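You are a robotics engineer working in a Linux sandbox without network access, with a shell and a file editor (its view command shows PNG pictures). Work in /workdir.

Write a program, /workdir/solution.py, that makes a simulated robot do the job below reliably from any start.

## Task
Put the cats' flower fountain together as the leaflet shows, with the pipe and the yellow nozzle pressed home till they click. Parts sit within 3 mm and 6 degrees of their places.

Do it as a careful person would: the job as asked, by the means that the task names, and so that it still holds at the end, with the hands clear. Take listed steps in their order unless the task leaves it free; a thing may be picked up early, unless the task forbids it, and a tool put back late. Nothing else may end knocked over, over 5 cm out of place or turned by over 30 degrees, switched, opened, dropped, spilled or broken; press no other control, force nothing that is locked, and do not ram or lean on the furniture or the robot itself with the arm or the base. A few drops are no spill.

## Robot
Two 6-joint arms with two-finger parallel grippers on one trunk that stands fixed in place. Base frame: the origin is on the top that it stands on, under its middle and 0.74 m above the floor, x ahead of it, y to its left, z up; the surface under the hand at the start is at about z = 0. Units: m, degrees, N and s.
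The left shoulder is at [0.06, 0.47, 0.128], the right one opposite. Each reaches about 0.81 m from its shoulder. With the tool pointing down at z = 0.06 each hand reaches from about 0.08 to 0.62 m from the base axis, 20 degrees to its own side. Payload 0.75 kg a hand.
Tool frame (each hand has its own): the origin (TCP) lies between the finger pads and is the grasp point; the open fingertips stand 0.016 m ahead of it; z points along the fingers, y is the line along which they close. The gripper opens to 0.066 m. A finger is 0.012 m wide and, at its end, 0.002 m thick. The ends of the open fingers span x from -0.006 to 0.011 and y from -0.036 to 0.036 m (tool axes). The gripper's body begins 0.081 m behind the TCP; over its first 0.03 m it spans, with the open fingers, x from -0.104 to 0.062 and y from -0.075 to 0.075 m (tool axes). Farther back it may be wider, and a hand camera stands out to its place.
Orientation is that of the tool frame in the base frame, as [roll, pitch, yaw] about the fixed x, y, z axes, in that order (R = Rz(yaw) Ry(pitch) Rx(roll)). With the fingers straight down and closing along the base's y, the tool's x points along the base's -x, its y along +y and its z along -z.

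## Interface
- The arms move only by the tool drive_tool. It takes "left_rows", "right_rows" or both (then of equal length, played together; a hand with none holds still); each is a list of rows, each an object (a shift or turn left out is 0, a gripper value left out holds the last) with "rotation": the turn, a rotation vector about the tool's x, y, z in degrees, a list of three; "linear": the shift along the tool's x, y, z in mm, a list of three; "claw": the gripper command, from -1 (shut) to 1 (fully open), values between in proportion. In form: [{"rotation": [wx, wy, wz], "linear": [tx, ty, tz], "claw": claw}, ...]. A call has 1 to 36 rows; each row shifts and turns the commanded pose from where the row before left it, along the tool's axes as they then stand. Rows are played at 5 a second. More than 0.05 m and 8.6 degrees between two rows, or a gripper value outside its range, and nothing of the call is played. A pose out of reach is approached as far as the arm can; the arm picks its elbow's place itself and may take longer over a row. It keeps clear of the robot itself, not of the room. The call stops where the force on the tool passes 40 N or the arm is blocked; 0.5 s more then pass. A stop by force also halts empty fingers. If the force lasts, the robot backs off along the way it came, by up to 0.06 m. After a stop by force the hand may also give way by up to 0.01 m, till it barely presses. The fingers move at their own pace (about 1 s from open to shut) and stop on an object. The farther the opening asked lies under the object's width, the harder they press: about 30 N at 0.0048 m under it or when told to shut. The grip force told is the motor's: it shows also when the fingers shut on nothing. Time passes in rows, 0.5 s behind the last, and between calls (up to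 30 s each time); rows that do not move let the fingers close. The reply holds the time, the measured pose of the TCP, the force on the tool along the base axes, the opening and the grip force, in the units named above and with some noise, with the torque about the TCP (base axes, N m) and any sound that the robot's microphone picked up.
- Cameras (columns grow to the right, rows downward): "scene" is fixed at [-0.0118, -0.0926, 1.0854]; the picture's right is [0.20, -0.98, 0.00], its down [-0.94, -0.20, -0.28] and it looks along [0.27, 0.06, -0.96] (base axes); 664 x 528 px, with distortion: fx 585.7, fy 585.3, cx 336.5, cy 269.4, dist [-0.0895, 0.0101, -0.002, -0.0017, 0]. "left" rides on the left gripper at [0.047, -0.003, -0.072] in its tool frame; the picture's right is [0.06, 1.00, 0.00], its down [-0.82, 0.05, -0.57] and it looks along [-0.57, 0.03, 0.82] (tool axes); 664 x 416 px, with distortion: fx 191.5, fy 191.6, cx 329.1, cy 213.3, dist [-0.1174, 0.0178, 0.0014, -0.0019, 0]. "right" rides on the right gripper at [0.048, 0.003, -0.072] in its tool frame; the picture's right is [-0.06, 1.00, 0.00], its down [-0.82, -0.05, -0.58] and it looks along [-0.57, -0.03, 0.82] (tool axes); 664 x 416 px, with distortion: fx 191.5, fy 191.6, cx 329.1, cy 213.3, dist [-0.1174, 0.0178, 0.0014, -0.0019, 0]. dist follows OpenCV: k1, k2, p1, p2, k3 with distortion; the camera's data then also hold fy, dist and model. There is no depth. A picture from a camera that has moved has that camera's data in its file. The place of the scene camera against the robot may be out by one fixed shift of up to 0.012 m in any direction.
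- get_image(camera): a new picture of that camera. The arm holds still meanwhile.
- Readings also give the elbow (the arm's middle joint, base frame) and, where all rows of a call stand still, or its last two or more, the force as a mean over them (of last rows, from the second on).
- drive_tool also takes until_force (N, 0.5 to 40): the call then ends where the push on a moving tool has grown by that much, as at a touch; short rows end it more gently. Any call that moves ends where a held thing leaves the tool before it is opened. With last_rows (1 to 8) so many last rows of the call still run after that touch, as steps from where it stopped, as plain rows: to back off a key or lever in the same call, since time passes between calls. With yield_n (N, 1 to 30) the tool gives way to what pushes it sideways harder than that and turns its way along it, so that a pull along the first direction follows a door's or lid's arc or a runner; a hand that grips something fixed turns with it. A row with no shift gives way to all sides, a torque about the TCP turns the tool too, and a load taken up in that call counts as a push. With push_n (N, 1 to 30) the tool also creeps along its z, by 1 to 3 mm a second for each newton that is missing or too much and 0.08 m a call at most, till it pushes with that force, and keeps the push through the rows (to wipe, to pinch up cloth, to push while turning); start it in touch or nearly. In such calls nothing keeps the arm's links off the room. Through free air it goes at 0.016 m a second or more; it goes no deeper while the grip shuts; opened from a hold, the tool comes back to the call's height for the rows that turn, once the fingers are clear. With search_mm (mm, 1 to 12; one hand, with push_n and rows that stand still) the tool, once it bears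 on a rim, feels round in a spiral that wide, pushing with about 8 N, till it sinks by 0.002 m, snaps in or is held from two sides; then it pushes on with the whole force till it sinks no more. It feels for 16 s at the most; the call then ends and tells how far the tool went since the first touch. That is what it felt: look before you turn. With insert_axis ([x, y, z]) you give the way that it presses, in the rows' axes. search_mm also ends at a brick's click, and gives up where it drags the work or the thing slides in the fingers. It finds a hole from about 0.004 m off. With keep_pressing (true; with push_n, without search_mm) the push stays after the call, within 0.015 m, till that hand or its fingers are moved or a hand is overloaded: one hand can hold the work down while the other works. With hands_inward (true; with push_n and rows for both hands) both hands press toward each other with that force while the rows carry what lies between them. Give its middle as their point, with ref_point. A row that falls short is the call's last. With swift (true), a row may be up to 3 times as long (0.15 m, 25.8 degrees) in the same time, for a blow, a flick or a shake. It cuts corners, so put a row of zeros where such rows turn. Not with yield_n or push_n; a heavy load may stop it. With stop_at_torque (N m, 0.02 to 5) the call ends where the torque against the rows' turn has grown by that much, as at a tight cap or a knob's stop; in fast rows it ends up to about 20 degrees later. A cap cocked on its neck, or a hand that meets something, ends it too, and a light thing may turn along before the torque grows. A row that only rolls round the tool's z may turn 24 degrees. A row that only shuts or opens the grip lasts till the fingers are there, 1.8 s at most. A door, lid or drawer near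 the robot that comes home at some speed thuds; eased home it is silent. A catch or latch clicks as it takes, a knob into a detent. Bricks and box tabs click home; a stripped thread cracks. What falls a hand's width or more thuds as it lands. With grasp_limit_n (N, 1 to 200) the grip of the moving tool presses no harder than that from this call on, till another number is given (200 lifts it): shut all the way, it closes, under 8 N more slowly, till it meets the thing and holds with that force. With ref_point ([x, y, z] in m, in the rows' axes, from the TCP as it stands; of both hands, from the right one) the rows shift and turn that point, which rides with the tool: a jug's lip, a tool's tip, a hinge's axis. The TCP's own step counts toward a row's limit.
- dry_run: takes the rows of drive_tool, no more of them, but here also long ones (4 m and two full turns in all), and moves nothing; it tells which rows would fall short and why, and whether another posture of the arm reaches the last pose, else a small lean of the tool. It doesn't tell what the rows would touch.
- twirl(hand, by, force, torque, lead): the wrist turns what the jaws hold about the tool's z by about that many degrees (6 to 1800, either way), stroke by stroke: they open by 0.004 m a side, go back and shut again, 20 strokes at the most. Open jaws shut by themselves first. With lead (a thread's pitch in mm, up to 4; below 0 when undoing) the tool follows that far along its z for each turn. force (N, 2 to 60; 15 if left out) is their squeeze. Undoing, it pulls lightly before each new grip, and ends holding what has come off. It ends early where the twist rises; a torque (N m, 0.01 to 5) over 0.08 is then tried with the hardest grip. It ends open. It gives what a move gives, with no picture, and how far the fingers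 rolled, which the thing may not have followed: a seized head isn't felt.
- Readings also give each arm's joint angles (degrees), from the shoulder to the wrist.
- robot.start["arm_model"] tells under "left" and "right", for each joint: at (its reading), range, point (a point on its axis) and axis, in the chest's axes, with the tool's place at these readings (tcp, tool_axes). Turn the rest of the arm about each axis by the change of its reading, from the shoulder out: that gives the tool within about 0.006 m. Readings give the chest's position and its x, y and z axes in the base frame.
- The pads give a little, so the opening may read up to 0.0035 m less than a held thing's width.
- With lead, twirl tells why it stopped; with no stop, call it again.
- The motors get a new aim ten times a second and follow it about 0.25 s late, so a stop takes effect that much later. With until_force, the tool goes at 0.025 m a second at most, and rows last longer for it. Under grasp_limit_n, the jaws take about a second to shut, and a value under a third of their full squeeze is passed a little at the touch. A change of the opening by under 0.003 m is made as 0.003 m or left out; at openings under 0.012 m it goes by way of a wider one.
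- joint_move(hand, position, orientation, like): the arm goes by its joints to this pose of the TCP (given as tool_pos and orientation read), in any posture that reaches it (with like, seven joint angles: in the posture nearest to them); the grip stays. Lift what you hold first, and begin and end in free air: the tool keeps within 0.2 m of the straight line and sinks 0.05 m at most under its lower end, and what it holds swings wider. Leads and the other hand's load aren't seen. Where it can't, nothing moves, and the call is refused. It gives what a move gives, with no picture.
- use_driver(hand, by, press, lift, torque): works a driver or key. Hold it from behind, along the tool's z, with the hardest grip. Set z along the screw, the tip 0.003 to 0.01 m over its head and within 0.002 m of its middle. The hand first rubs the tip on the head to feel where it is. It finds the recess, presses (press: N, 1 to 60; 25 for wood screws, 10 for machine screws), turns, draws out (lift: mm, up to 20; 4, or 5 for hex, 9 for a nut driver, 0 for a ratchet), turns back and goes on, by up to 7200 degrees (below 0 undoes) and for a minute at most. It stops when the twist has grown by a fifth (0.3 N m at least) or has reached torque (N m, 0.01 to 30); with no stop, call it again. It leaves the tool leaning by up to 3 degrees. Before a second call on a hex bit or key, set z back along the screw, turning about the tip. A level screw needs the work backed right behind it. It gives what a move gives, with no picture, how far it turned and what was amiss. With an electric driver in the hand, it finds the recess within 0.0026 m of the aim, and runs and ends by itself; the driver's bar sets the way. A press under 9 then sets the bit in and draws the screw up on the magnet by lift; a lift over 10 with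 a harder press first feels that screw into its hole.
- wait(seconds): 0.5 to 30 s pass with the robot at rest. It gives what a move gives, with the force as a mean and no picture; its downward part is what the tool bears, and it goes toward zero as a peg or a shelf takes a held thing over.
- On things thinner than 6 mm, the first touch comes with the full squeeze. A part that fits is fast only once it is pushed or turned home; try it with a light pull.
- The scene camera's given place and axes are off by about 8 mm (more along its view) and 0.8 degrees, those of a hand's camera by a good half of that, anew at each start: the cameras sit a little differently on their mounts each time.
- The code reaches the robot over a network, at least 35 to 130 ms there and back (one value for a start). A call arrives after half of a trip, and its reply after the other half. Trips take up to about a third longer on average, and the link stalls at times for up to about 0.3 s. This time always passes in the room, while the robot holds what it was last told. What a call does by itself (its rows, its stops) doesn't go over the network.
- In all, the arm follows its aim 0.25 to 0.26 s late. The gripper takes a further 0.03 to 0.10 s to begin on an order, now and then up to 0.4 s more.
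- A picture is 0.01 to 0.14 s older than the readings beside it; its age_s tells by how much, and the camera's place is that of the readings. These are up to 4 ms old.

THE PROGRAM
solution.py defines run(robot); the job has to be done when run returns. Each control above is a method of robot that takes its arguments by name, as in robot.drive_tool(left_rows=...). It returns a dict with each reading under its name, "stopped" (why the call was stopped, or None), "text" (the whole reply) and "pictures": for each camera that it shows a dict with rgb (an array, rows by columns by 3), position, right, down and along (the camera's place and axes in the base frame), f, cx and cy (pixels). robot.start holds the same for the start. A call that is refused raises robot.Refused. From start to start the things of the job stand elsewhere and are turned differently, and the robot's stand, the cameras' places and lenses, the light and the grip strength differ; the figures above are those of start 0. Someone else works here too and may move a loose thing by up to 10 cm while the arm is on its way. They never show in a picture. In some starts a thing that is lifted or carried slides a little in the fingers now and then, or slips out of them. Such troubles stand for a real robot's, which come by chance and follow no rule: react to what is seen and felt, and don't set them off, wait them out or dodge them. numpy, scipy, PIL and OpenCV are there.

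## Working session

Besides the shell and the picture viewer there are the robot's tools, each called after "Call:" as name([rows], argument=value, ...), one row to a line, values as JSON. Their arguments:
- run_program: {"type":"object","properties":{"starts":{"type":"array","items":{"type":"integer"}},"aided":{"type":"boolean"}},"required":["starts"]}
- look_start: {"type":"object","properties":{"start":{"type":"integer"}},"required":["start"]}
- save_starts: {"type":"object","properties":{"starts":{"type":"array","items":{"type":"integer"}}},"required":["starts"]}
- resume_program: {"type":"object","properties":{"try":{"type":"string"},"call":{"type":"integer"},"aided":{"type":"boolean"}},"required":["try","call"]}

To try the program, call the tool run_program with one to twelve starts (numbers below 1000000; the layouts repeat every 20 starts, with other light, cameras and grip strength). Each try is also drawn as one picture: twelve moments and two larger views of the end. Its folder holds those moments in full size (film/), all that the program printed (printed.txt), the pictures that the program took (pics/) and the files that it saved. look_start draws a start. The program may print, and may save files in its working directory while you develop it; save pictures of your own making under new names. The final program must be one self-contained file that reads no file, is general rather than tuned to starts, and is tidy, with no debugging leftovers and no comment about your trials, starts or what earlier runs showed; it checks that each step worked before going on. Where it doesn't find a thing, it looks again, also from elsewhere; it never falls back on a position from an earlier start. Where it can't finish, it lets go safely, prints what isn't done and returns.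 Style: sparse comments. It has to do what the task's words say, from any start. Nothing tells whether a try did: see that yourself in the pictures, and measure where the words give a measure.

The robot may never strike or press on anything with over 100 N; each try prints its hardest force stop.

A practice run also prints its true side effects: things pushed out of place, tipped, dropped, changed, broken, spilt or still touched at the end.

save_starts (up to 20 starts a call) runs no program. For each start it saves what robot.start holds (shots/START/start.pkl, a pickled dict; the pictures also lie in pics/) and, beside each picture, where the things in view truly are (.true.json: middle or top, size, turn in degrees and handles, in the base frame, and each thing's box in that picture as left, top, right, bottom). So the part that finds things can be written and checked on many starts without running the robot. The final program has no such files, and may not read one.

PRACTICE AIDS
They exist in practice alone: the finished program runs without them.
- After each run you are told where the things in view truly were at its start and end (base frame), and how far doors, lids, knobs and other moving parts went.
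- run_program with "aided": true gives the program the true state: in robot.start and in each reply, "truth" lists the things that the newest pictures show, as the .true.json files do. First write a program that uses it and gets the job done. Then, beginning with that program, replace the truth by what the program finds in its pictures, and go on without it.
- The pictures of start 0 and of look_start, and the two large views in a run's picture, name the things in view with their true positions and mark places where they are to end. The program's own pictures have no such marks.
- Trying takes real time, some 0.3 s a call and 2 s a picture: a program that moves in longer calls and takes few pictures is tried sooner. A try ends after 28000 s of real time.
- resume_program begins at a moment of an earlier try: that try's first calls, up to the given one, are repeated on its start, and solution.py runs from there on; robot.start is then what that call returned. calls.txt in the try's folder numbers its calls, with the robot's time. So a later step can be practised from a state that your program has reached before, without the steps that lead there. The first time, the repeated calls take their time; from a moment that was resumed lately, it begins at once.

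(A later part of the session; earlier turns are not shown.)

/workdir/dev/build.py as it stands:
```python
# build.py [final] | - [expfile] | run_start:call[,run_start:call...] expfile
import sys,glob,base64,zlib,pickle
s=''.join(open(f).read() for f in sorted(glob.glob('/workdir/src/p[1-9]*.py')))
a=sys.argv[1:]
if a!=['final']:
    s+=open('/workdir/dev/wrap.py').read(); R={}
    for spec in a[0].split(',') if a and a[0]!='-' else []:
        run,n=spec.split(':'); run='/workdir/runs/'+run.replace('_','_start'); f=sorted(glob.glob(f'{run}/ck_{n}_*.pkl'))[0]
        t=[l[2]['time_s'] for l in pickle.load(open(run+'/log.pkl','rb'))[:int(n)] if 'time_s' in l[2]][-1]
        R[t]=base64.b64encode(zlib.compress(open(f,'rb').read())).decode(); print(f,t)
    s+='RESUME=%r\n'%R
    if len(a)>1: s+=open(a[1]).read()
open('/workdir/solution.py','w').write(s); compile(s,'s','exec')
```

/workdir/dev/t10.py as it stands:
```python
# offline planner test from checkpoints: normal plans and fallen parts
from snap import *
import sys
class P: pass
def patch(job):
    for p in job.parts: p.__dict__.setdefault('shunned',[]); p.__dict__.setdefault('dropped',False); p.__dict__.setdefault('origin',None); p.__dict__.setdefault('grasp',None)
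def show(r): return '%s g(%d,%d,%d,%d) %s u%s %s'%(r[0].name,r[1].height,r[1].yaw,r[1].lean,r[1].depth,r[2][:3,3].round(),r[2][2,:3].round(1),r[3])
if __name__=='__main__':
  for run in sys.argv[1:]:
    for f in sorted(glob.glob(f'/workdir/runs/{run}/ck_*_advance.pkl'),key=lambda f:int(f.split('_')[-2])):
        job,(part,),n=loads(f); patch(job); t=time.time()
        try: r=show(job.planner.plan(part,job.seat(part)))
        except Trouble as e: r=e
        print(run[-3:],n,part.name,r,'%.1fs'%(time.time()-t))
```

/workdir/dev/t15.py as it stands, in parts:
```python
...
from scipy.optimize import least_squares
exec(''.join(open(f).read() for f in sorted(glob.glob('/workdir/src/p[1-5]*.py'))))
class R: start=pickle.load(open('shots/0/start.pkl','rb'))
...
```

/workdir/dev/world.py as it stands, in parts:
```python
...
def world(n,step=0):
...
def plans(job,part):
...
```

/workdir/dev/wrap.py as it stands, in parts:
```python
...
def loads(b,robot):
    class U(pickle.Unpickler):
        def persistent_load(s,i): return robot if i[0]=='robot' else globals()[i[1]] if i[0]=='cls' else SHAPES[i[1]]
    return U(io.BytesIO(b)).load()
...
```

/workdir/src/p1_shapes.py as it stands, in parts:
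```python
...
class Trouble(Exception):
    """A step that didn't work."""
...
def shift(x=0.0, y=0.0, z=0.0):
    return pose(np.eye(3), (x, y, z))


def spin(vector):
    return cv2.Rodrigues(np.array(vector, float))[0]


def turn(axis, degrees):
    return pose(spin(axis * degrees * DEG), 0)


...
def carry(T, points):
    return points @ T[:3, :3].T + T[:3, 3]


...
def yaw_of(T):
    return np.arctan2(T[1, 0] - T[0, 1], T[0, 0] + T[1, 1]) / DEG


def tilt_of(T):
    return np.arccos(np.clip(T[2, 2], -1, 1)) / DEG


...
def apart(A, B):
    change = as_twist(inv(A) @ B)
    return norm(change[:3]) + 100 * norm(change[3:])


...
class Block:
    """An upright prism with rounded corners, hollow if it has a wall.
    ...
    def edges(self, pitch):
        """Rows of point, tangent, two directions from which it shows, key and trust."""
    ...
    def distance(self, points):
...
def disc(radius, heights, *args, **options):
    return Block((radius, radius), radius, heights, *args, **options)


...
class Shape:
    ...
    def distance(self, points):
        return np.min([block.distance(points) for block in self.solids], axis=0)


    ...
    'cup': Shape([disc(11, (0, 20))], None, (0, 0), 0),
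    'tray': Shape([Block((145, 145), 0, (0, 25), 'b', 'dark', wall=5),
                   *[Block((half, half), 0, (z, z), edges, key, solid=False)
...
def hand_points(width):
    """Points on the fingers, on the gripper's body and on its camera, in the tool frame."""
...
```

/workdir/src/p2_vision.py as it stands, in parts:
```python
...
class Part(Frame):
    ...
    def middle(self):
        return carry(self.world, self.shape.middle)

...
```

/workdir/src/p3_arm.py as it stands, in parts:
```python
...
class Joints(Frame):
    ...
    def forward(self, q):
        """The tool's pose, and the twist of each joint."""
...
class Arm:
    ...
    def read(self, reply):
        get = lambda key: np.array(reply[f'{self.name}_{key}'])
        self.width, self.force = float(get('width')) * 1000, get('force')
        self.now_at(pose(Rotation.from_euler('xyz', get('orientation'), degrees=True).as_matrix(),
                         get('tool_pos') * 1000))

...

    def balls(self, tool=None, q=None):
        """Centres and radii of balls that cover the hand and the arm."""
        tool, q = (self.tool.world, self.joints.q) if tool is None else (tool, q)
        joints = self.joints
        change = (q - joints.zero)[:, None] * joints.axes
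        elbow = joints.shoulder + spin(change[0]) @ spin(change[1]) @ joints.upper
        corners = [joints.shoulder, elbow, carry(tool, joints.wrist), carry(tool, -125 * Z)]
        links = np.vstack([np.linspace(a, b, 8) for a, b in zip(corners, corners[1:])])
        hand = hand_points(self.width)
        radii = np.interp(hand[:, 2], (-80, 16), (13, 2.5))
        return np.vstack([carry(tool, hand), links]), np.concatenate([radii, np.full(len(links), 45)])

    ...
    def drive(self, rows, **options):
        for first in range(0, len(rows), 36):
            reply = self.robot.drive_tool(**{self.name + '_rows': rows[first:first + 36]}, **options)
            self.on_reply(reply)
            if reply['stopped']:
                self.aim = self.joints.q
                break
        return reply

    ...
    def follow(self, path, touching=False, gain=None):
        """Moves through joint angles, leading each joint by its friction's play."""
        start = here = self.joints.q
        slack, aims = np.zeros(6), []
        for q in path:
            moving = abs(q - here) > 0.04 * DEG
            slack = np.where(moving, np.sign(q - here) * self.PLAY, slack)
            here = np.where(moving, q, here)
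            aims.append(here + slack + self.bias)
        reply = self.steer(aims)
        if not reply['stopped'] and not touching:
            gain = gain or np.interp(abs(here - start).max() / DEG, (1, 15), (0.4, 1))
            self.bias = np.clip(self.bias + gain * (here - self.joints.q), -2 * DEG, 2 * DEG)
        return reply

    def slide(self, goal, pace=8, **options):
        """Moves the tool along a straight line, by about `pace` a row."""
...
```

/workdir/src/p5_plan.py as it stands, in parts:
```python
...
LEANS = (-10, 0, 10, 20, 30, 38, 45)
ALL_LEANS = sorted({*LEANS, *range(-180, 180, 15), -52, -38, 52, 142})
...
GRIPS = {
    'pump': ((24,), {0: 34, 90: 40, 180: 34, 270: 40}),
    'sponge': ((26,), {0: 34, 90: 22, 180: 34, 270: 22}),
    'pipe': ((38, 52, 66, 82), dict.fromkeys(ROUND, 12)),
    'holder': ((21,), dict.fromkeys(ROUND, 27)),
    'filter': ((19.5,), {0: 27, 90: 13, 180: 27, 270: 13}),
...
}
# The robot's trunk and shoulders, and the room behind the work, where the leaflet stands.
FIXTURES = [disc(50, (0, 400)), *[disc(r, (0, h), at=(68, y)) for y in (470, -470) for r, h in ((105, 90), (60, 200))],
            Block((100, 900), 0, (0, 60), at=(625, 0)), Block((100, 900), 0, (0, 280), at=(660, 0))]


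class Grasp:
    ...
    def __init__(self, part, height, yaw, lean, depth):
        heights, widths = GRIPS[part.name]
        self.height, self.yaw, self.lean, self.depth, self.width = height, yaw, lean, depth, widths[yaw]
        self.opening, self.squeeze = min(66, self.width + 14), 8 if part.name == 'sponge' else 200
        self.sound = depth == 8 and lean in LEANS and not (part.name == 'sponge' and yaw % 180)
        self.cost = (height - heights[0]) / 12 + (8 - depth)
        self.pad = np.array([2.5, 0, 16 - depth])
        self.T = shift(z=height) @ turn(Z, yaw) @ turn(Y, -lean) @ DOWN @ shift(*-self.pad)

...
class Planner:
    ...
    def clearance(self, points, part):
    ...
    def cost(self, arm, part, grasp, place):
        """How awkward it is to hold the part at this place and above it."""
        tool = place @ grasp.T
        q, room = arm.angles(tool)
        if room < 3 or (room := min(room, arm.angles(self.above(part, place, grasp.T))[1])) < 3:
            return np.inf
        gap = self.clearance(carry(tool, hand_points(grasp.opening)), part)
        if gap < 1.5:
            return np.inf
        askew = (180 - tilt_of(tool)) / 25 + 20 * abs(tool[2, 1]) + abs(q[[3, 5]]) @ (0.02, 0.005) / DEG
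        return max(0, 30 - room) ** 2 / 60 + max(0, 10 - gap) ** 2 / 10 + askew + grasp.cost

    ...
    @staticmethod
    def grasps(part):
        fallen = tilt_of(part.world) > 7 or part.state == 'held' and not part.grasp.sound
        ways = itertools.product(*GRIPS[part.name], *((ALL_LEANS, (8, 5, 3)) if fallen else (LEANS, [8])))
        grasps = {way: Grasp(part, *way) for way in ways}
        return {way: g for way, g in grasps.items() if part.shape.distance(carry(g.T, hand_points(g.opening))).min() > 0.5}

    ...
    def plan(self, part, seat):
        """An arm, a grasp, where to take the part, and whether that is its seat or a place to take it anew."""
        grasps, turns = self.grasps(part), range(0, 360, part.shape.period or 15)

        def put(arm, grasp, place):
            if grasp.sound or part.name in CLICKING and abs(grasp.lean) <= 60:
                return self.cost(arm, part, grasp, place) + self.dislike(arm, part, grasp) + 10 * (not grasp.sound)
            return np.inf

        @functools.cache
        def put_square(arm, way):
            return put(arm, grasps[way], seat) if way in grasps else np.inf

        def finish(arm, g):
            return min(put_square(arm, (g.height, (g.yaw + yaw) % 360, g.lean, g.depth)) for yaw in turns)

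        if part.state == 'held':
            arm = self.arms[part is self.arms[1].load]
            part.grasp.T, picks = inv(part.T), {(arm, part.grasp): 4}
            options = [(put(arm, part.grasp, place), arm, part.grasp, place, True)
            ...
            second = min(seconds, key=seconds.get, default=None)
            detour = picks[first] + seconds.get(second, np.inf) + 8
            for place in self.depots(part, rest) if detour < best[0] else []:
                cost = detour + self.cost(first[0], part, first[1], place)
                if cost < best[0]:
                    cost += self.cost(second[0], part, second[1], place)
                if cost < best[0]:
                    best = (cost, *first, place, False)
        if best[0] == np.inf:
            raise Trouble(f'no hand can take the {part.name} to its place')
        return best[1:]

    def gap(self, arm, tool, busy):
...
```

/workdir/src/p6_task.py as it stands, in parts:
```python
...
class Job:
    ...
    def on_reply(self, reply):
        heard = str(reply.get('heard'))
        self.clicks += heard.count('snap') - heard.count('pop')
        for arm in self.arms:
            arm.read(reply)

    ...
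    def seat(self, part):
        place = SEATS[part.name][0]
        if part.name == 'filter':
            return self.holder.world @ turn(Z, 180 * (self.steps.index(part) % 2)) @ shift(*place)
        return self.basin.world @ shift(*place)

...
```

View /workdir/runs/018_start127/film/03_98s.png

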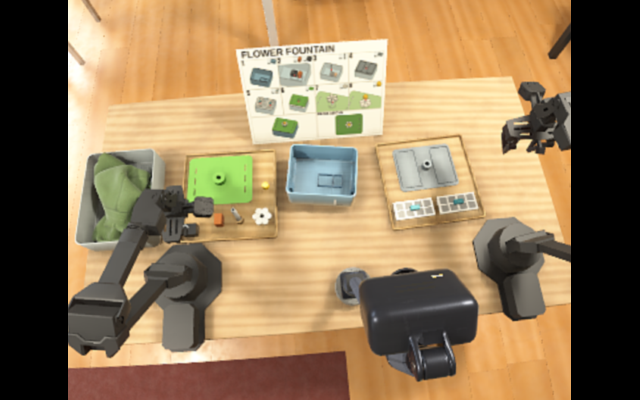

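```bash
cd /workdir; python3 - <<'P'
def sub(p,a,b,c=1):
    p='/workdir/src/'+p; s=open(p).read(); assert s.count(a)>=1,(p,a); open(p,'w').write(s.replace(a,b) if c==0 else s.replace(a,b,c))
sub('p1_shapes.py',"Block((145, 145), 0, (0, 25), 'b', 'dark', wall=5)","Block((145, 145), 0, (0, 17), 'b', 'dark', wall=5)")
sub('p3_arm.py','''    def balls(self, tool=None, q=None):
        """Centres and radii of balls that cover the hand and the arm."""
        tool, q = (self.tool.world, self.joints.q) if tool is None else (tool, q)
        joints = self.joints
        change = (q - joints.zero)[:, None] * joints.axes
        elbow = joints.shoulder + spin(change[0]) @ spin(change[1]) @ joints.upper
        corners = [joints.shoulder, elbow, carry(tool, joints.wrist), carry(tool, -125 * Z)]
        links = np.vstack([np.linspace(a, b, 8) for a, b in zip(corners, corners[1:])])
        hand = hand_points(self.width)
''','''    def links(self, tool, q):
        joints = self.joints
        change = (q - joints.zero)[:, None] * joints.axes
        elbow = joints.shoulder + spin(change[0]) @ spin(change[1]) @ joints.upper
        corners = [joints.shoulder, elbow, carry(tool, joints.wrist), carry(tool, -125 * Z)]
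        return np.linspace(corners[:-1], corners[1:], 8).reshape(-1, 3)

    def balls(self, tool=None, q=None):
        """Centres and radii of balls that cover the hand and the arm."""
        tool, q = (self.tool.world, self.joints.q) if tool is None else (tool, q)
        hand, links = hand_points(self.width), self.links(tool, q)
''')
sub('p3_arm.py','''            self.on_reply(reply)
            if reply['stopped']:
''','''            self.on_reply(reply)
            if 'out of reach' in reply['text']:
                reply = dict(reply, stopped='out of reach')
            if reply['stopped']:
''')
sub('p3_arm.py','''        if not reply['stopped'] and not touching:
            gain =''','''        if not reply['stopped'] and not touching:
            # Near its own body the robot holds the hand back without a word.
            if apart(self.joints.forward(here)[0], self.reading) > 28 and self.force[2] < 12:
                self.aim = self.joints.q + self.bias
                return dict(reply, stopped='held back')
            gain =''')
sub('p5_plan.py','''# The robot's trunk and shoulders, and the room behind the work, where the leaflet stands.
FIXTURES = [disc(50, (0, 400)), *[disc(r, (0, h), at=(68, y)) for y in (470, -470) for r, h in ((105, 90), (60, 200))],
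''','''# The robot's trunk and shoulders, and the room behind the work, where the leaflet stands.
TRUNK = disc(50, (0, 900))
FIXTURES = [TRUNK, *[disc(r, (0, h), at=(68, y)) for y in (470, -470) for r, h in ((105, 90), (55, 200))],
''')
sub('p5_plan.py',"min(66, self.width + 14), 8","min(66, self.width + 6 + depth), 8")
sub('p5_plan.py','''        gap = self.clearance(carry(tool, hand_points(grasp.opening)), part)
        if gap < 1.5:''','''        gap = self.clearance(carry(tool, hand_points(grasp.opening)), part)
        if gap < 1.5 or TRUNK.distance(arm.links(tool, q)).min() < 25:''')
sub('p5_plan.py','''    def grasps(part):
        fallen = tilt_of(part.world) > 7 or part.state == 'held' and not part.grasp.sound
        ways = itertools.product(*GRIPS[part.name], *((ALL_LEANS, (8, 5, 3)) if fallen else (LEANS, [8])))
''','''    def grasps(part, anyhow):
        ways = itertools.product(*GRIPS[part.name], *((ALL_LEANS, (8, 5, 3)) if anyhow else (LEANS, [8])))
''')
sub('p5_plan.py','''        """An arm, a grasp, where to take the part, and whether that is its seat or a place to take it anew."""
        grasps, turns = self.grasps(part), range(0, 360, part.shape.period or 15)
''','''        """An arm, a grasp, where to take the part, and whether that is its seat or a place to take it anew."""
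        awkward = tilt_of(part.world) > 7 or part.state == 'held' and not part.grasp.sound
        for anyhow in (False, True)[bool(awkward):]:
            cost, *plan = self.cheapest(part, seat, self.grasps(part, anyhow))
            if cost < (np.inf if anyhow else 45):
                return plan
        raise Trouble(f'no hand can take the {part.name} to its place')

    def cheapest(self, part, seat, grasps):
        turns = range(0, 360, part.shape.period or 15)
''')
sub('p5_plan.py','''        if best[0] == np.inf:
            raise Trouble(f'no hand can take the {part.name} to its place')
        return best[1:]
''','''        return best
''')
P
cd dev; cat > t18.py <<'P'
from t10 import *
for spec in sys.argv[1:]:
    run,n=spec.split(':'); f=glob.glob(f'/workdir/runs/{run.replace("_","_start")}/ck_{n}_advance.pkl')[0]
    job,(part,),n=loads(f); t=time.time()
    for i in range(4):
        try: r=job.planner.plan(part,job.seat(part)); print(spec,show(r),'%.1fs'%(time.time()-t))
        except Trouble as e: print(spec,e); break
        if r[3]: break
        part.T=r[2]; part.state='loose'; part.parent=None
P
ls ../runs/018_start127/ck_*adv*; export OMP_NUM_THREADS=1; python3 t18.py 018_126:169 018_125:78
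```

```text
../runs/018_start127/ck_108_advance.pkl
../runs/018_start127/ck_133_advance.pkl
../runs/018_start127/ck_158_advance.pkl
../runs/018_start127/ck_183_advance.pkl
../runs/018_start127/ck_208_advance.pkl
../runs/018_start127/ck_233_advance.pkl
../runs/018_start127/ck_258_advance.pkl
../runs/018_start127/ck_27_advance.pkl
../runs/018_start127/ck_283_advance.pkl
../runs/018_start127/ck_33_advance.pkl
../runs/018_start127/ck_58_advance.pkl
../runs/018_start127/ck_83_advance.pkl
018_126:169 left g(38,75,-52,3) [ 299.00   61.00   36.00] u[-0.00 -0.00  1.00] True 3.8s
018_125:78 left g(24,0,52,8) [ 180.00   40.00    0.00] u[ 0.00  0.00  1.00] False 2.0s
018_125:78 right g(24,0,0,8) [324.00 -44.00   6.00] u[-0.00  0.00  1.00] True 2.3s
```

```bash
cd /workdir/dev; export OMP_NUM_THREADS=1; cat > t19.py <<'P'
# fallen parts
from world import *
rng=np.random.default_rng(int(sys.argv[3]) if len(sys.argv)>3 else 0)
for step in map(int,sys.argv[1].split(',')):
  bad=tot=0
  for k in range(int(sys.argv[2])):
    n=rng.integers(20); job=world(n,step); part=job.steps[step]; a,b=part.middle,job.basin.middle
    while True:
        xy=a+(b-a)*rng.uniform(-0.2,1.2).clip(0,1)+rng.normal(0,25,3); rest=part.shape.rests[rng.integers(part.name=='pipe',len(part.shape.rests))]
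        T=shift(xy[0],xy[1],0)@turn(Z,rng.uniform(0,360))@rest; where='table'
        if any(abs(carry(inv(t.world),T[:3,3])[:2]).max()<145 for t in job.trays): T=shift(z=5)@T; where='tray'
        if abs(carry(inv(job.basin.world),T[:3,3])[:2]/(100,80)).max()<1: T=shift(z=6 if step<7 else 89.5)@T; where='basin'
        if job.planner.clearance(carry(T,np.vstack([part.shape.hull,part.shape.edges[:,:3]]))+3*Z,part)>0.5: break
    part.T=T; r=plans(job,part); tot+=1
    if 'NONE' in r: bad+=1; print(n,part.name,where,part.middle.round(),'u',T[2,:3].round(1),'yaw %.0f'%yaw_of(T),'basin-local',carry(inv(job.basin.world),part.middle)[:2].round(),r,flush=True)
  print(step,bad,'of',tot,flush=True)
P
python3 - <<'P'
from world import *
job=world(7,0); p=job.steps[0]
for xy in ((199,461),(200,456)):
    p.T=shift(*xy,5)@turn(Z,-90); print(plans(job,p))
P
(time python3 t19.py 0,1,7 25) > /tmp/o1 2>&1 & (time python3 t19.py 2,8 30) > /tmp/o2 2>&1; wait; cat /tmp/o1 /tmp/o2
```

```text
 | l(24,90,0,3)>150,160 t0 | l(24,0,0,8)>SEAT
 | l(24,90,-10,5)>150,120 t0 | l(24,90,0,8)>SEAT
Traceback (most recent call last):
  File "/workdir/dev/t19.py", line 9, in <module>
    xy=a+(b-a)*rng.uniform(-0.2,1.2).clip(0,1)+rng.normal(0,25,3); rest=part.shape.rests[rng.integers(part.name=='pipe',len(part.shape.rests))]
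               ^^^^^^^^^^^^^^^^^^^^^^^^^^
AttributeError: 'float' object has no attribute 'clip'

real	0m0.530s
user	0m0.478s
sys	0m0.040s
Traceback (most recent call last):
  File "/workdir/dev/t19.py", line 9, in <module>
    xy=a+(b-a)*rng.uniform(-0.2,1.2).clip(0,1)+rng.normal(0,25,3); rest=part.shape.rests[rng.integers(part.name=='pipe',len(part.shape.rests))]
               ^^^^^^^^^^^^^^^^^^^^^^^^^^
AttributeError: 'float' object has no attribute 'clip'

real	0m0.577s
user	0m0.526s
sys	0m0.040s
```

```bash
cd /workdir/dev; export OMP_NUM_THREADS=1; sed -i 's/rng.uniform(-0.2,1.2).clip(0,1)/np.clip(rng.uniform(-0.2,1.2),0,1)/' t19.py; nohup sh -c "python3 t19.py 0,1,7 25; python3 t19.py 2,8 30" > /tmp/o1 2>&1 &
cd /workdir; python3 dev/build.py -; rm -rf runs/011_* runs/012_* runs/014_* runs/015_*; df -h /workdir | tail -1
```

```text
/dev/vda        252G  3.8G   78G   5% /
```

Call:
run_program(starts=[127,128,129,130,131,132,135,136,138,139,140,141], aided=true)

```text
start 127: the program ran to its end; ended at 796 s after 510 calls; force stops 0; side effects: none; picture: runs/021_start127/film.png
truly, at the start (base frame, m): fountain basin middle [0.331, 0.057, 0.043], turned -98.0 degrees; fountain pump middle [0.226, 0.439, 0.026], turned -91.0 degrees; intake sponge middle [0.224, 0.372, 0.02], turned -91.0 degrees; filter holder middle [0.35, -0.269, 0.019], turned -87.0 degrees; carbon filter middle [0.214, -0.208, 0.017], turned 3.0 degrees; carbon filter middle [0.221, -0.344, 0.017], turned 3.0 degrees; fountain cover middle [0.357, 0.372, 0.019], turned -91.0 degrees; fountain flower middle [0.227, 0.245, 0.014], turned -91.0 degrees; riser pipe middle [0.223, 0.312, 0.054], turned -91.0 degrees; yellow nozzle middle [0.326, 0.233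, 0.014], turned -91.0 degrees; flower fountain tray middle [0.306, -0.271, 0.008], turned -87.0 degrees; flower fountain tray middle [0.309, 0.345, 0.013], turned -91.0 degrees; green shorts middle [0.314, 0.662, 0.036], its own corners (two of the hem, then the upper outer ends) [[0.354, 0.71, 0.005], [0.244, 0.691, 0.005], [0.227, 0.713, 0.03], [0.357, 0.753, 0.009]], the middle of its top edge [0.229, 0.67, 0.049], 19% lying open; clothes basket middle [0.305, 0.66, 0.043], turned -90.0 degrees
truly, at the end (base frame, m): fountain basin middle [0.331, 0.057, 0.043], turned -99.0 degrees; filter holder middle [0.332, 0.058, 0.068], turned -99.0 degrees; carbon filter middle [0.324, 0.003, 0.07], turned 82.0 degrees; carbon filter middle [0.341, 0.114, 0.07], turned 81.0 degrees; fountain cover middle [0.331, 0.057, 0.093], turned -99.0 degrees; fountain flower middle [0.332, 0.058, 0.116], turned -39.0 degrees; yellow nozzle middle [0.331, 0.057, 0.135], turned -87.0 degrees; flower fountain tray middle [0.309, 0.345, 0.013], turned -91.0 degrees; flower fountain tray middle [0.306, -0.271, 0.008], turned -87.0 degrees; green shorts middle [0.314, 0.662, 0.036], its own corners (two of the hem, then the upper outer ends) [[0.354, 0.71, 0.005], [0.244, 0.691, 0.005], [0.227, 0.713, 0.03], [0.357, 0.753, 0.009]], the middle of its top edge [0.229, 0.67, 0.049], 19% lying open; clothes basket middle [0.305, 0.66, 0.043], turned -90.0 degrees
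The fountain is put together.
calls 510 t 795.9 cpu 95

start 128: the program ran to its end; ended at 832 s after 493 calls; force stops 0; side effects: none; picture: runs/021_start128/film.png
truly, at the start (base frame, m): fountain basin middle [0.372, -0.029, 0.043], turned -1.0 degrees; fountain pump middle [0.27, 0.357, 0.026], turned -90.0 degrees; intake sponge middle [0.27, 0.29, 0.02], turned -90.0 degrees; filter holder middle [0.401, -0.35, 0.019], turned -89.0 degrees; carbon filter middle [0.267, -0.285, 0.017], turned 1.0 degrees; carbon filter middle [0.27, -0.421, 0.017], turned 1.0 degrees; fountain cover middle [0.403, 0.293, 0.019], turned -90.0 degrees; fountain flower middle [0.275, 0.163, 0.014], turned -90.0 degrees; riser pipe middle [0.27, 0.23, 0.054], turned -90.0 degrees; yellow nozzle middle [0.375, 0.153, 0.014], turned -90.0 degrees; flower fountain tray middle [0.355, 0.265, 0.013], turned -90.0 degrees; flower fountain leaflet middle [0.622, 0.005, 0.133], turned -89.0 degrees; green shorts middle [0.365, 0.562, 0.036], its own corners (two of the hem, then the upper outer ends) [[0.404, 0.61, 0.005], [0.294, 0.59, 0.005], [0.277, 0.613, 0.03], [0.407, 0.653, 0.009]], the middle of its top edge [0.279, 0.57, 0.049], 19% lying open; clothes basket middle [0.355, 0.56, 0.043], turned -90.0 degrees; flower fountain tray middle [0.356, -0.351, 0.008], turned -89.0 degrees
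truly, at the end (base frame, m): fountain basin middle [0.372, -0.029, 0.043], turned -1.0 degrees; filter holder middle [0.372, -0.028, 0.068], turned -1.0 degrees; carbon filter middle [0.316, -0.027, 0.07], turned -1.0 degrees; fountain cover middle [0.371, -0.028, 0.093], turned -1.0 degrees; fountain flower middle [0.371, -0.028, 0.116], turned -61.0 degrees; yellow nozzle middle [0.371, -0.029, 0.135], turned -72.0 degrees; green shorts middle [0.365, 0.562, 0.036], its own corners (two of the hem, then the upper outer ends) [[0.404, 0.61, 0.005], [0.294, 0.59, 0.005], [0.277, 0.613, 0.03], [0.407, 0.653, 0.009]], the middle of its top edge [0.279, 0.57, 0.049], 19% lying open; clothes basket middle [0.355, 0.56, 0.043], turned -90.0 degrees; flower fountain tray middle [0.356, -0.351, 0.008], turned -89.0 degrees; flower fountain tray middle [0.355, 0.265, 0.013], turned -90.0 degrees
The fountain is put together.
calls 493 t 832.3 cpu 96

start 129: the program ran to its end; ended at 875 s after 519 calls; force stops 0; side effects: none; picture: runs/021_start129/film.png
truly, at the start (base frame, m): fountain basin middle [0.292, -0.045, 0.043], turned 38.0 degrees; fountain pump middle [0.28, 0.367, 0.026], turned -94.0 degrees; intake sponge middle [0.275, 0.3, 0.02], turned -94.0 degrees; filter holder middle [0.398, -0.376, 0.019], turned -94.0 degrees; carbon filter middle [0.27, -0.3, 0.017], turned -4.0 degrees; carbon filter middle [0.26, -0.435, 0.017], turned -4.0 degrees; fountain cover middle [0.408, 0.295, 0.019], turned -94.0 degrees; fountain flower middle [0.273, 0.173, 0.014], turned -94.0 degrees; riser pipe middle [0.272, 0.24, 0.054], turned -94.0 degrees; yellow nozzle middle [0.372, 0.157, 0.014], turned -94.0 degrees; flower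 fountain tray middle [0.359, 0.27, 0.013], turned -94.0 degrees; flower fountain leaflet middle [0.625, -0.04, 0.133], turned -90.0 degrees; flower fountain tray middle [0.353, -0.373, 0.008], turned -94.0 degrees; green shorts middle [0.365, 0.562, 0.036], its own corners (two of the hem, then the upper outer ends) [[0.404, 0.61, 0.005], [0.294, 0.59, 0.005], [0.277, 0.613, 0.03], [0.407, 0.653, 0.009]], the middle of its top edge [0.279, 0.57, 0.049], 19% lying open; clothes basket middle [0.355, 0.56, 0.043], turned -90.0 degrees
truly, at the end (base frame, m): fountain basin middle [0.292, -0.046, 0.043], turned 38.0 degrees; filter holder middle [0.291, -0.046, 0.068], turned 39.0 degrees; carbon filter middle [0.334, -0.01, 0.07], turned -141.0 degrees; carbon filter middle [0.247, -0.082, 0.07], turned 39.0 degrees; fountain cover middle [0.291, -0.045, 0.093], turned -142.0 degrees; fountain flower middle [0.291, -0.046, 0.116], turned 99.0 degrees; yellow nozzle middle [0.292, -0.045, 0.135], turned -80.0 degrees; green shorts middle [0.365, 0.562, 0.036], its own corners (two of the hem, then the upper outer ends) [[0.404, 0.61, 0.005], [0.294, 0.59, 0.005], [0.277, 0.613, 0.03], [0.407, 0.653, 0.009]], the middle of its top edge [0.279, 0.57, 0.049], 19% lying open; clothes basket middle [0.355, 0.56, 0.043], turned -90.0 degrees; flower fountain tray middle [0.353, -0.373, 0.008], turned -94.0 degrees; flower fountain tray middle [0.359, 0.27, 0.013], turned -94.0 degrees
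Trouble with the holder: the holder is not where it was.
The fountain is put together.
calls 519 t 874.6 cpu 117

start 130: the program ran to its end; ended at 675 s after 421 calls; force stops 0; side effects: none; picture: runs/021_start130/film.png
truly, at the start (base frame, m): fountain basin middle [0.304, -0.022, 0.043], turned 84.0 degrees; fountain pump middle [0.27, 0.357, 0.026], turned -90.0 degrees; intake sponge middle [0.27, 0.29, 0.02], turned -90.0 degrees; filter holder middle [0.402, -0.316, 0.019], turned -86.0 degrees; carbon filter middle [0.265, -0.257, 0.017], turned 4.0 degrees; carbon filter middle [0.274, -0.392, 0.017], turned 4.0 degrees; fountain cover middle [0.403, 0.293, 0.019], turned -90.0 degrees; fountain flower middle [0.275, 0.163, 0.014], turned -90.0 degrees; riser pipe middle [0.27, 0.23, 0.054], turned -90.0 degrees; yellow nozzle middle [0.375, 0.153, 0.014], turned -90.0 degrees; flower fountain tray middle [0.355, 0.265, 0.013], turned -90.0 degrees; flower fountain tray middle [0.357, -0.319, 0.008], turned -86.0 degrees; flower fountain leaflet middle [0.625, -0.04, 0.133], turned -90.0 degrees; green shorts middle [0.365, 0.562, 0.036], its own corners (two of the hem, then the upper outer ends) [[0.404, 0.61, 0.005], [0.294, 0.59, 0.005], [0.277, 0.613, 0.03], [0.407, 0.653, 0.009]], the middle of its top edge [0.279, 0.57, 0.049], 19% lying open; clothes basket middle [0.355, 0.56, 0.043], turned -90.0 degrees
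truly, at the end (base frame, m): fountain basin middle [0.304, -0.022, 0.043], turned 84.0 degrees; filter holder middle [0.304, -0.022, 0.068], turned -95.0 degrees; carbon filter middle [0.298, -0.078, 0.07], turned 85.0 degrees; carbon filter middle [0.309, 0.035, 0.07], turned 85.0 degrees; fountain cover middle [0.304, -0.022, 0.093], turned -96.0 degrees; fountain flower middle [0.304, -0.022, 0.116], turned -36.0 degrees; yellow nozzle middle [0.304, -0.022, 0.135], turned -74.0 degrees; green shorts middle [0.365, 0.562, 0.036], its own corners (two of the hem, then the upper outer ends) [[0.404, 0.61, 0.005], [0.294, 0.59, 0.005], [0.277, 0.613, 0.03], [0.407, 0.653, 0.009]], the middle of its top edge [0.279, 0.57, 0.049], 19% lying open; clothes basket middle [0.355, 0.56, 0.043], turned -90.0 degrees; flower fountain tray middle [0.357, -0.319, 0.008], turned -86.0 degrees; flower fountain tray middle [0.355, 0.265, 0.013], turned -90.0 degrees
The fountain is put together.
calls 421 t 675.2 cpu 87

start 131: the program ran to its end; ended at 941 s after 566 calls; force stops 0; side effects: none; picture: runs/021_start131/film.png
truly, at the start (base frame, m): fountain basin middle [0.378, -0.119, 0.043], turned 95.0 degrees; fountain pump middle [0.247, 0.298, 0.026], turned -85.0 degrees; intake sponge middle [0.253, 0.231, 0.02], turned -85.0 degrees; filter holder middle [0.397, -0.393, 0.019], turned -90.0 degrees; carbon filter middle [0.264, -0.325, 0.017], turned 0.0 degrees; carbon filter middle [0.264, -0.461, 0.017], turned 0.0 degrees; fountain cover middle [0.385, 0.247, 0.019], turned -85.0 degrees; fountain flower middle [0.27, 0.105, 0.014], turned -85.0 degrees; riser pipe middle [0.259, 0.172, 0.054], turned -85.0 degrees; yellow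 nozzle middle [0.371, 0.105, 0.014], turned -85.0 degrees; flower fountain tray middle [0.34, 0.215, 0.013], turned -85.0 degrees; flower fountain leaflet middle [0.614, -0.14, 0.133], turned -90.0 degrees; flower fountain tray middle [0.352, -0.393, 0.008], turned -90.0 degrees; green shorts middle [0.365, 0.512, 0.036], its own corners (two of the hem, then the upper outer ends) [[0.404, 0.56, 0.005], [0.294, 0.54, 0.005], [0.277, 0.563, 0.03], [0.407, 0.603, 0.009]], the middle of its top edge [0.279, 0.52, 0.049], 19% lying open; clothes basket middle [0.355, 0.51, 0.043], turned -90.0 degrees
truly, at the end (base frame, m): fountain basin middle [0.378, -0.119, 0.043], turned 95.0 degrees; filter holder middle [0.378, -0.119, 0.068], turned -85.0 degrees; carbon filter middle [0.374, -0.062, 0.07], turned 95.0 degrees; fountain cover middle [0.378, -0.118, 0.093], turned -85.0 degrees; fountain flower middle [0.378, -0.118, 0.116], turned -22.0 degrees; yellow nozzle middle [0.379, -0.118, 0.135], turned -32.0 degrees; green shorts middle [0.365, 0.512, 0.036], its own corners (two of the hem, then the upper outer ends) [[0.404, 0.56, 0.005], [0.294, 0.54, 0.005], [0.277, 0.563, 0.03], [0.407, 0.603, 0.009]], the middle of its top edge [0.279, 0.52, 0.049], 19% lying open; clothes basket middle [0.355, 0.51, 0.043], turned -90.0 degrees; flower fountain tray middle [0.352, -0.393, 0.008], turned -90.0 degrees; flower fountain tray middle [0.34, 0.215, 0.013], turned -85.0 degrees
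Trouble with the flower: the flower is not where it was.
The fountain is put together.
calls 566 t 940.7 cpu 125

start 132: the program ran to its end; ended at 712 s after 450 calls; force stops 0; side effects: none; picture: runs/021_start132/film.png
truly, at the start (base frame, m): fountain basin middle [0.284, -0.047, 0.043], turned -112.0 degrees; fountain pump middle [0.271, 0.337, 0.026], turned -89.0 degrees; intake sponge middle [0.272, 0.27, 0.02], turned -89.0 degrees; filter holder middle [0.395, -0.357, 0.019], turned -91.0 degrees; carbon filter middle [0.263, -0.287, 0.017], turned -1.0 degrees; carbon filter middle [0.261, -0.423, 0.017], turned -1.0 degrees; fountain cover middle [0.405, 0.276, 0.019], turned -89.0 degrees; fountain flower middle [0.28, 0.143, 0.014], turned -89.0 degrees; riser pipe middle [0.273, 0.21, 0.054], turned -89.0 degrees; yellow nozzle middle [0.38, 0.135, 0.014], turned -89.0 degrees; flower fountain tray middle [0.358, 0.247, 0.013], turned -89.0 degrees; flower fountain leaflet middle [0.625, -0.017, 0.133], turned -90.0 degrees; green shorts middle [0.364, 0.562, 0.036], its own corners (two of the hem, then the upper outer ends) [[0.404, 0.61, 0.005], [0.294, 0.591, 0.005], [0.277, 0.613, 0.03], [0.407, 0.653, 0.009]], the middle of its top edge [0.279, 0.57, 0.049], 19% lying open; clothes basket middle [0.355, 0.56, 0.043], turned -90.0 degrees; flower fountain tray middle [0.35, -0.356, 0.008], turned -91.0 degrees
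truly, at the end (base frame, m): fountain basin middle [0.284, -0.047, 0.043], turned -112.0 degrees; filter holder middle [0.284, -0.046, 0.068], turned -112.0 degrees; carbon filter middle [0.304, 0.006, 0.07], turned 68.0 degrees; fountain cover middle [0.284, -0.046, 0.093], turned -112.0 degrees; fountain flower middle [0.284, -0.047, 0.116], turned -53.0 degrees; yellow nozzle middle [0.284, -0.046, 0.135], turned -81.0 degrees; clothes basket middle [0.355, 0.56, 0.043], turned -90.0 degrees; flower fountain tray middle [0.35, -0.356, 0.008], turned -91.0 degrees; flower fountain tray middle [0.358, 0.247, 0.013], turned -89.0 degrees
The fountain is put together.
calls 450 t 712.1 cpu 89

start 135: the program ran to its end; ended at 807 s after 488 calls; force stops 0; side effects: none; picture: runs/021_start135/film.png
truly, at the start (base frame, m): fountain basin middle [0.37, -0.1, 0.043], turned 3.0 degrees; fountain pump middle [0.262, 0.274, 0.026], turned -90.0 degrees; intake sponge middle [0.262, 0.207, 0.02], turned -90.0 degrees; filter holder middle [0.394, -0.381, 0.019], turned -91.0 degrees; carbon filter middle [0.263, -0.31, 0.017], turned -1.0 degrees; carbon filter middle [0.26, -0.446, 0.017], turned -1.0 degrees; fountain cover middle [0.395, 0.21, 0.019], turned -90.0 degrees; fountain flower middle [0.267, 0.08, 0.014], turned -90.0 degrees; riser pipe middle [0.262, 0.147, 0.054], turned -90.0 degrees; yellow nozzle middle [0.367, 0.07, 0.014], turned -90.0 degrees; flower fountain tray middle [0.347, 0.182, 0.013], turned -90.0 degrees; flower fountain leaflet middle [0.619, -0.168, 0.133], turned -91.0 degrees; flower fountain tray middle [0.349, -0.38, 0.008], turned -91.0 degrees; green shorts middle [0.365, 0.462, 0.036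], its own corners (two of the hem, then the upper outer ends) [[0.404, 0.51, 0.005], [0.294, 0.49, 0.005], [0.277, 0.513, 0.03], [0.407, 0.553, 0.009]], the middle of its top edge [0.279, 0.47, 0.049], 19% lying open; clothes basket middle [0.355, 0.46, 0.043], turned -90.0 degrees
truly, at the end (base frame, m): fountain basin middle [0.37, -0.1, 0.043], turned 3.0 degrees; filter holder middle [0.371, -0.101, 0.068], turned 3.0 degrees; carbon filter middle [0.315, -0.104, 0.07], turned 3.0 degrees; fountain cover middle [0.37, -0.101, 0.093], turned -177.0 degrees; fountain flower middle [0.37, -0.1, 0.116], turned -119.0 degrees; yellow nozzle middle [0.37, -0.1, 0.135], turned -9.0 degrees; green shorts middle [0.365, 0.462, 0.036], its own corners (two of the hem, then the upper outer ends) [[0.404, 0.51, 0.005], [0.294, 0.49, 0.005], [0.277, 0.513, 0.03], [0.407, 0.553, 0.009]], the middle of its top edge [0.279, 0.47, 0.049], 19% lying open; clothes basket middle [0.355, 0.46, 0.043], turned -90.0 degrees; flower fountain tray middle [0.349, -0.38, 0.008], turned -91.0 degrees; flower fountain tray middle [0.347, 0.182, 0.013], turned -90.0 degrees
The fountain is put together.
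calls 488 t 807.1 cpu 100

start 136: the program ran to its end; ended at 740 s after 468 calls; force stops 0; side effects: none; picture: runs/021_start136/film.png
truly, at the start (base frame, m): fountain basin middle [0.339, -0.035, 0.043], turned -170.0 degrees; fountain pump middle [0.268, 0.366, 0.026], turned -88.0 degrees; intake sponge middle [0.27, 0.299, 0.02], turned -88.0 degrees; filter holder middle [0.402, -0.3, 0.019], turned -91.0 degrees; carbon filter middle [0.27, -0.23, 0.017], turned -1.0 degrees; carbon filter middle [0.268, -0.366, 0.017], turned -1.0 degrees; fountain cover middle [0.403, 0.308, 0.019], turned -88.0 degrees; fountain flower middle [0.28, 0.173, 0.014], turned -88.0 degrees; riser pipe middle [0.272, 0.24, 0.054], turned -88.0 degrees; yellow nozzle middle [0.38, 0.167, 0.014], turned -88.0 degrees; flower fountain tray middle [0.356, 0.278, 0.013], turned -88.0 degrees; flower fountain leaflet middle [0.625, -0.04, 0.133], turned -90.0 degrees; green shorts middle [0.365, 0.562, 0.036], its own corners (two of the hem, then the upper outer ends) [[0.404, 0.61, 0.005], [0.294, 0.59, 0.005], [0.277, 0.613, 0.03], [0.407, 0.653, 0.009]], the middle of its top edge [0.279, 0.57, 0.049], 19% lying open; clothes basket middle [0.355, 0.56, 0.043], turned -90.0 degrees; flower fountain tray middle [0.357, -0.299, 0.008], turned -91.0 degrees
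truly, at the end (base frame, m): fountain basin middle [0.339, -0.035, 0.043], turned -170.0 degrees; filter holder middle [0.34, -0.035, 0.068], turned -170.0 degrees; carbon filter middle [0.285, -0.044, 0.07], turned 10.0 degrees; fountain cover middle [0.34, -0.035, 0.093], turned -170.0 degrees; fountain flower middle [0.34, -0.035, 0.116], turned -48.0 degrees; yellow nozzle middle [0.339, -0.035, 0.135], turned -53.0 degrees; green shorts middle [0.365, 0.562, 0.036], its own corners (two of the hem, then the upper outer ends) [[0.404, 0.61, 0.005], [0.294, 0.59, 0.005], [0.277, 0.613, 0.03], [0.407, 0.653, 0.009]], the middle of its top edge [0.279, 0.57, 0.049], 19% lying open; clothes basket middle [0.355, 0.56, 0.043], turned -90.0 degrees; flower fountain tray middle [0.357, -0.299, 0.008], turned -91.0 degrees; flower fountain tray middle [0.356, 0.278, 0.013], turned -88.0 degrees
The fountain is put together.
calls 468 t 740.1 cpu 99

start 138: the program ran to its end; ended at 790 s after 468 calls; force stops 0; side effects: none; picture: runs/021_start138/film.png
truly, at the start (base frame, m): fountain basin middle [0.367, -0.108, 0.043], turned -20.0 degrees; fountain pump middle [0.272, 0.282, 0.026], turned -92.0 degrees; intake sponge middle [0.269, 0.215, 0.02], turned -92.0 degrees; filter holder middle [0.391, -0.431, 0.019], turned -82.0 degrees; carbon filter middle [0.25, -0.383, 0.017], turned 8.0 degrees; carbon filter middle [0.268, -0.517, 0.017], turned 8.0 degrees; fountain cover middle [0.402, 0.213, 0.019], turned -92.0 degrees; fountain flower middle [0.268, 0.088, 0.014], turned -92.0 degrees; riser pipe middle [0.266, 0.156, 0.054], turned -92.0 degrees; yellow nozzle middle [0.368, 0.074, 0.014], turned -92.0 degrees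; flower fountain tray middle [0.353, 0.187, 0.013], turned -92.0 degrees; flower fountain leaflet middle [0.625, -0.09, 0.133], turned -90.0 degrees; flower fountain tray middle [0.346, -0.438, 0.008], turned -82.0 degrees; green shorts middle [0.364, 0.512, 0.036], its own corners (two of the hem, then the upper outer ends) [[0.404, 0.56, 0.005], [0.294, 0.541, 0.005], [0.277, 0.563, 0.03], [0.407, 0.603, 0.009]], the middle of its top edge [0.279, 0.52, 0.049], 19% lying open; clothes basket middle [0.355, 0.51, 0.043], turned -90.0 degrees
truly, at the end (base frame, m): fountain basin middle [0.367, -0.108, 0.043], turned -20.0 degrees; filter holder middle [0.367, -0.107, 0.068], turned -20.0 degrees; carbon filter middle [0.315, -0.088, 0.07], turned -20.0 degrees; fountain cover middle [0.367, -0.107, 0.093], turned 160.0 degrees; fountain flower middle [0.367, -0.107, 0.116], turned -140.0 degrees; yellow nozzle middle [0.367, -0.107, 0.135], turned -20.0 degrees; green shorts middle [0.364, 0.512, 0.036], its own corners (two of the hem, then the upper outer ends) [[0.404, 0.56, 0.005], [0.294, 0.541, 0.005], [0.277, 0.563, 0.03], [0.407, 0.603, 0.009]], the middle of its top edge [0.279, 0.52, 0.049], 19% lying open; clothes basket middle [0.355, 0.51, 0.043], turned -90.0 degrees; flower fountain tray middle [0.346, -0.438, 0.008], turned -82.0 degrees; flower fountain tray middle [0.353, 0.187, 0.013], turned -92.0 degrees
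The fountain is put together.
calls 468 t 789.5 cpu 102

start 139: the program ran to its end; ended at 791 s after 477 calls; force stops 0; side effects: none; picture: runs/021_start139/film.png
truly, at the start (base frame, m): fountain basin middle [0.3, -0.031, 0.043], turned 29.0 degrees; fountain pump middle [0.27, 0.357, 0.026], turned -90.0 degrees; intake sponge middle [0.27, 0.29, 0.02], turned -90.0 degrees; filter holder middle [0.4, -0.345, 0.019], turned -90.0 degrees; carbon filter middle [0.267, -0.277, 0.017], turned 0.0 degrees; carbon filter middle [0.267, -0.413, 0.017], turned 0.0 degrees; fountain cover middle [0.403, 0.293, 0.019], turned -90.0 degrees; fountain flower middle [0.275, 0.163, 0.014], turned -90.0 degrees; riser pipe middle [0.27, 0.23, 0.054], turned -90.0 degrees; yellow nozzle middle [0.375, 0.153, 0.014], turned -90.0 degrees; flower fountain tray middle [0.355, 0.265, 0.013], turned -90.0 degrees; green shorts middle [0.364, 0.562, 0.036], its own corners (two of the hem, then the upper outer ends) [[0.404, 0.61, 0.005], [0.294, 0.591, 0.005], [0.277, 0.613, 0.03], [0.407, 0.653, 0.009]], the middle of its top edge [0.279, 0.57, 0.049], 19% lying open; clothes basket middle [0.355, 0.56, 0.043], turned -90.0 degrees; flower fountain leaflet middle [0.618, -0.072, 0.133], turned -91.0 degrees; flower fountain tray middle [0.355, -0.345, 0.008], turned -90.0 degrees
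truly, at the end (base frame, m): fountain basin middle [0.299, -0.03, 0.043], turned 29.0 degrees; filter holder middle [0.3, -0.03, 0.068], turned 29.0 degrees; carbon filter middle [0.349, -0.002, 0.07], turned -151.0 degrees; carbon filter middle [0.25, -0.057, 0.07], turned 29.0 degrees; fountain cover middle [0.299, -0.03, 0.093], turned -151.0 degrees; fountain flower middle [0.299, -0.03, 0.116], turned -91.0 degrees; yellow nozzle middle [0.299, -0.03, 0.135], turned -97.0 degrees; green shorts middle [0.364, 0.562, 0.036], its own corners (two of the hem, then the upper outer ends) [[0.404, 0.61, 0.005], [0.294, 0.591, 0.005], [0.277, 0.613, 0.03], [0.407, 0.653, 0.009]], the middle of its top edge [0.279, 0.57, 0.049], 19% lying open; clothes basket middle [0.355, 0.56, 0.043], turned -90.0 degrees; flower fountain tray middle [0.355, -0.345, 0.008], turned -90.0 degrees; flower fountain tray middle [0.355, 0.265, 0.013], turned -90.0 degrees
The fountain is put together.
calls 477 t 791.4 cpu 95

start 140: the program ran to its end; ended at 768 s after 461 calls; force stops 0; side effects: none; picture: runs/021_start140/film.png
truly, at the start (base frame, m): fountain basin middle [0.378, -0.045, 0.043], turned 136.0 degrees; fountain pump middle [0.248, 0.338, 0.026], turned -88.0 degrees; intake sponge middle [0.25, 0.271, 0.02], turned -88.0 degrees; filter holder middle [0.392, -0.378, 0.019], turned -96.0 degrees; carbon filter middle [0.268, -0.295, 0.017], turned -6.0 degrees; carbon filter middle [0.253, -0.431, 0.017], turned -6.0 degrees; fountain cover middle [0.383, 0.279, 0.019], turned -88.0 degrees; fountain flower middle [0.26, 0.144, 0.014], turned -88.0 degrees; riser pipe middle [0.252, 0.211, 0.054], turned -88.0 degrees; yellow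 nozzle middle [0.36, 0.138, 0.014], turned -88.0 degrees; flower fountain tray middle [0.336, 0.249, 0.013], turned -88.0 degrees; flower fountain leaflet middle [0.623, -0.028, 0.133], turned -90.0 degrees; flower fountain tray middle [0.348, -0.373, 0.008], turned -96.0 degrees; green shorts middle [0.365, 0.562, 0.036], its own corners (two of the hem, then the upper outer ends) [[0.404, 0.61, 0.005], [0.294, 0.59, 0.005], [0.277, 0.613, 0.03], [0.407, 0.653, 0.009]], the middle of its top edge [0.279, 0.57, 0.049], 19% lying open; clothes basket middle [0.355, 0.56, 0.043], turned -90.0 degrees
truly, at the end (base frame, m): fountain basin middle [0.378, -0.045, 0.043], turned 136.0 degrees; filter holder middle [0.378, -0.044, 0.068], turned -44.0 degrees; carbon filter middle [0.338, -0.004, 0.07], turned -44.0 degrees; fountain cover middle [0.378, -0.044, 0.093], turned -44.0 degrees; fountain flower middle [0.378, -0.045, 0.116], turned -163.0 degrees; yellow nozzle middle [0.378, -0.045, 0.135], turned -15.0 degrees; flower fountain tray middle [0.348, -0.373, 0.008], turned -96.0 degrees; green shorts middle [0.365, 0.562, 0.036], its own corners (two of the hem, then the upper outer ends) [[0.404, 0.61, 0.005], [0.294, 0.59, 0.005], [0.277, 0.613, 0.03], [0.407, 0.653, 0.009]], the middle of its top edge [0.279, 0.57, 0.049], 19% lying open; clothes basket middle [0.355, 0.56, 0.043], turned -90.0 degrees; flower fountain tray middle [0.336, 0.249, 0.013], turned -88.0 degrees
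Trouble with the filter: the filter is not where it was.
The fountain is put together.
calls 461 t 768.2 cpu 95

start 141: the program ran to its end; ended at 679 s after 432 calls; force stops 0; side effects: none; picture: runs/021_start141/film.png
truly, at the start (base frame, m): fountain basin middle [0.28, -0.03, 0.043], turned -154.0 degrees; fountain pump middle [0.259, 0.356, 0.026], turned -90.0 degrees; intake sponge middle [0.259, 0.289, 0.02], turned -90.0 degrees; filter holder middle [0.391, -0.375, 0.019], turned -83.0 degrees; carbon filter middle [0.25, -0.325, 0.017], turned 7.0 degrees; carbon filter middle [0.268, -0.46, 0.017], turned 7.0 degrees; fountain cover middle [0.392, 0.292, 0.019], turned -90.0 degrees; fountain flower middle [0.263, 0.162, 0.014], turned -90.0 degrees; riser pipe middle [0.258, 0.229, 0.054], turned -90.0 degrees; yellow nozzle middle [0.363, 0.152, 0.014], turned -90.0 degrees; flower fountain tray middle [0.344, 0.264, 0.013], turned -90.0 degrees; flower fountain leaflet middle [0.614, 0.025, 0.133], turned -93.0 degrees; flower fountain tray middle [0.346, -0.381, 0.008], turned -83.0 degrees; green shorts middle [0.365, 0.562, 0.036], its own corners (two of the hem, then the upper outer ends) [[0.404, 0.61, 0.005], [0.294, 0.59, 0.005], [0.277, 0.613, 0.03], [0.407, 0.653, 0.009]], the middle of its top edge [0.279, 0.57, 0.049], 19% lying open; clothes basket middle [0.355, 0.56, 0.043], turned -90.0 degrees
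truly, at the end (base frame, m): fountain basin middle [0.28, -0.03, 0.043], turned -154.0 degrees; filter holder middle [0.279, -0.03, 0.068], turned 26.0 degrees; carbon filter middle [0.229, -0.055, 0.07], turned 26.0 degrees; fountain cover middle [0.28, -0.029, 0.093], turned -154.0 degrees; fountain flower middle [0.279, -0.029, 0.116], turned -93.0 degrees; yellow nozzle middle [0.279, -0.03, 0.135], turned -98.0 degrees; flower fountain tray middle [0.346, -0.381, 0.008], turned -83.0 degrees; green shorts middle [0.365, 0.562, 0.036], its own corners (two of the hem, then the upper outer ends) [[0.404, 0.61, 0.005], [0.294, 0.59, 0.005], [0.277, 0.613, 0.03], [0.407, 0.653, 0.009]], the middle of its top edge [0.279, 0.57, 0.049], 19% lying open; clothes basket middle [0.355, 0.56, 0.043], turned -90.0 degrees; flower fountain tray middle [0.344, 0.264, 0.013], turned -90.0 degrees
The fountain is put together.
calls 432 t 678.9 cpu 87
```

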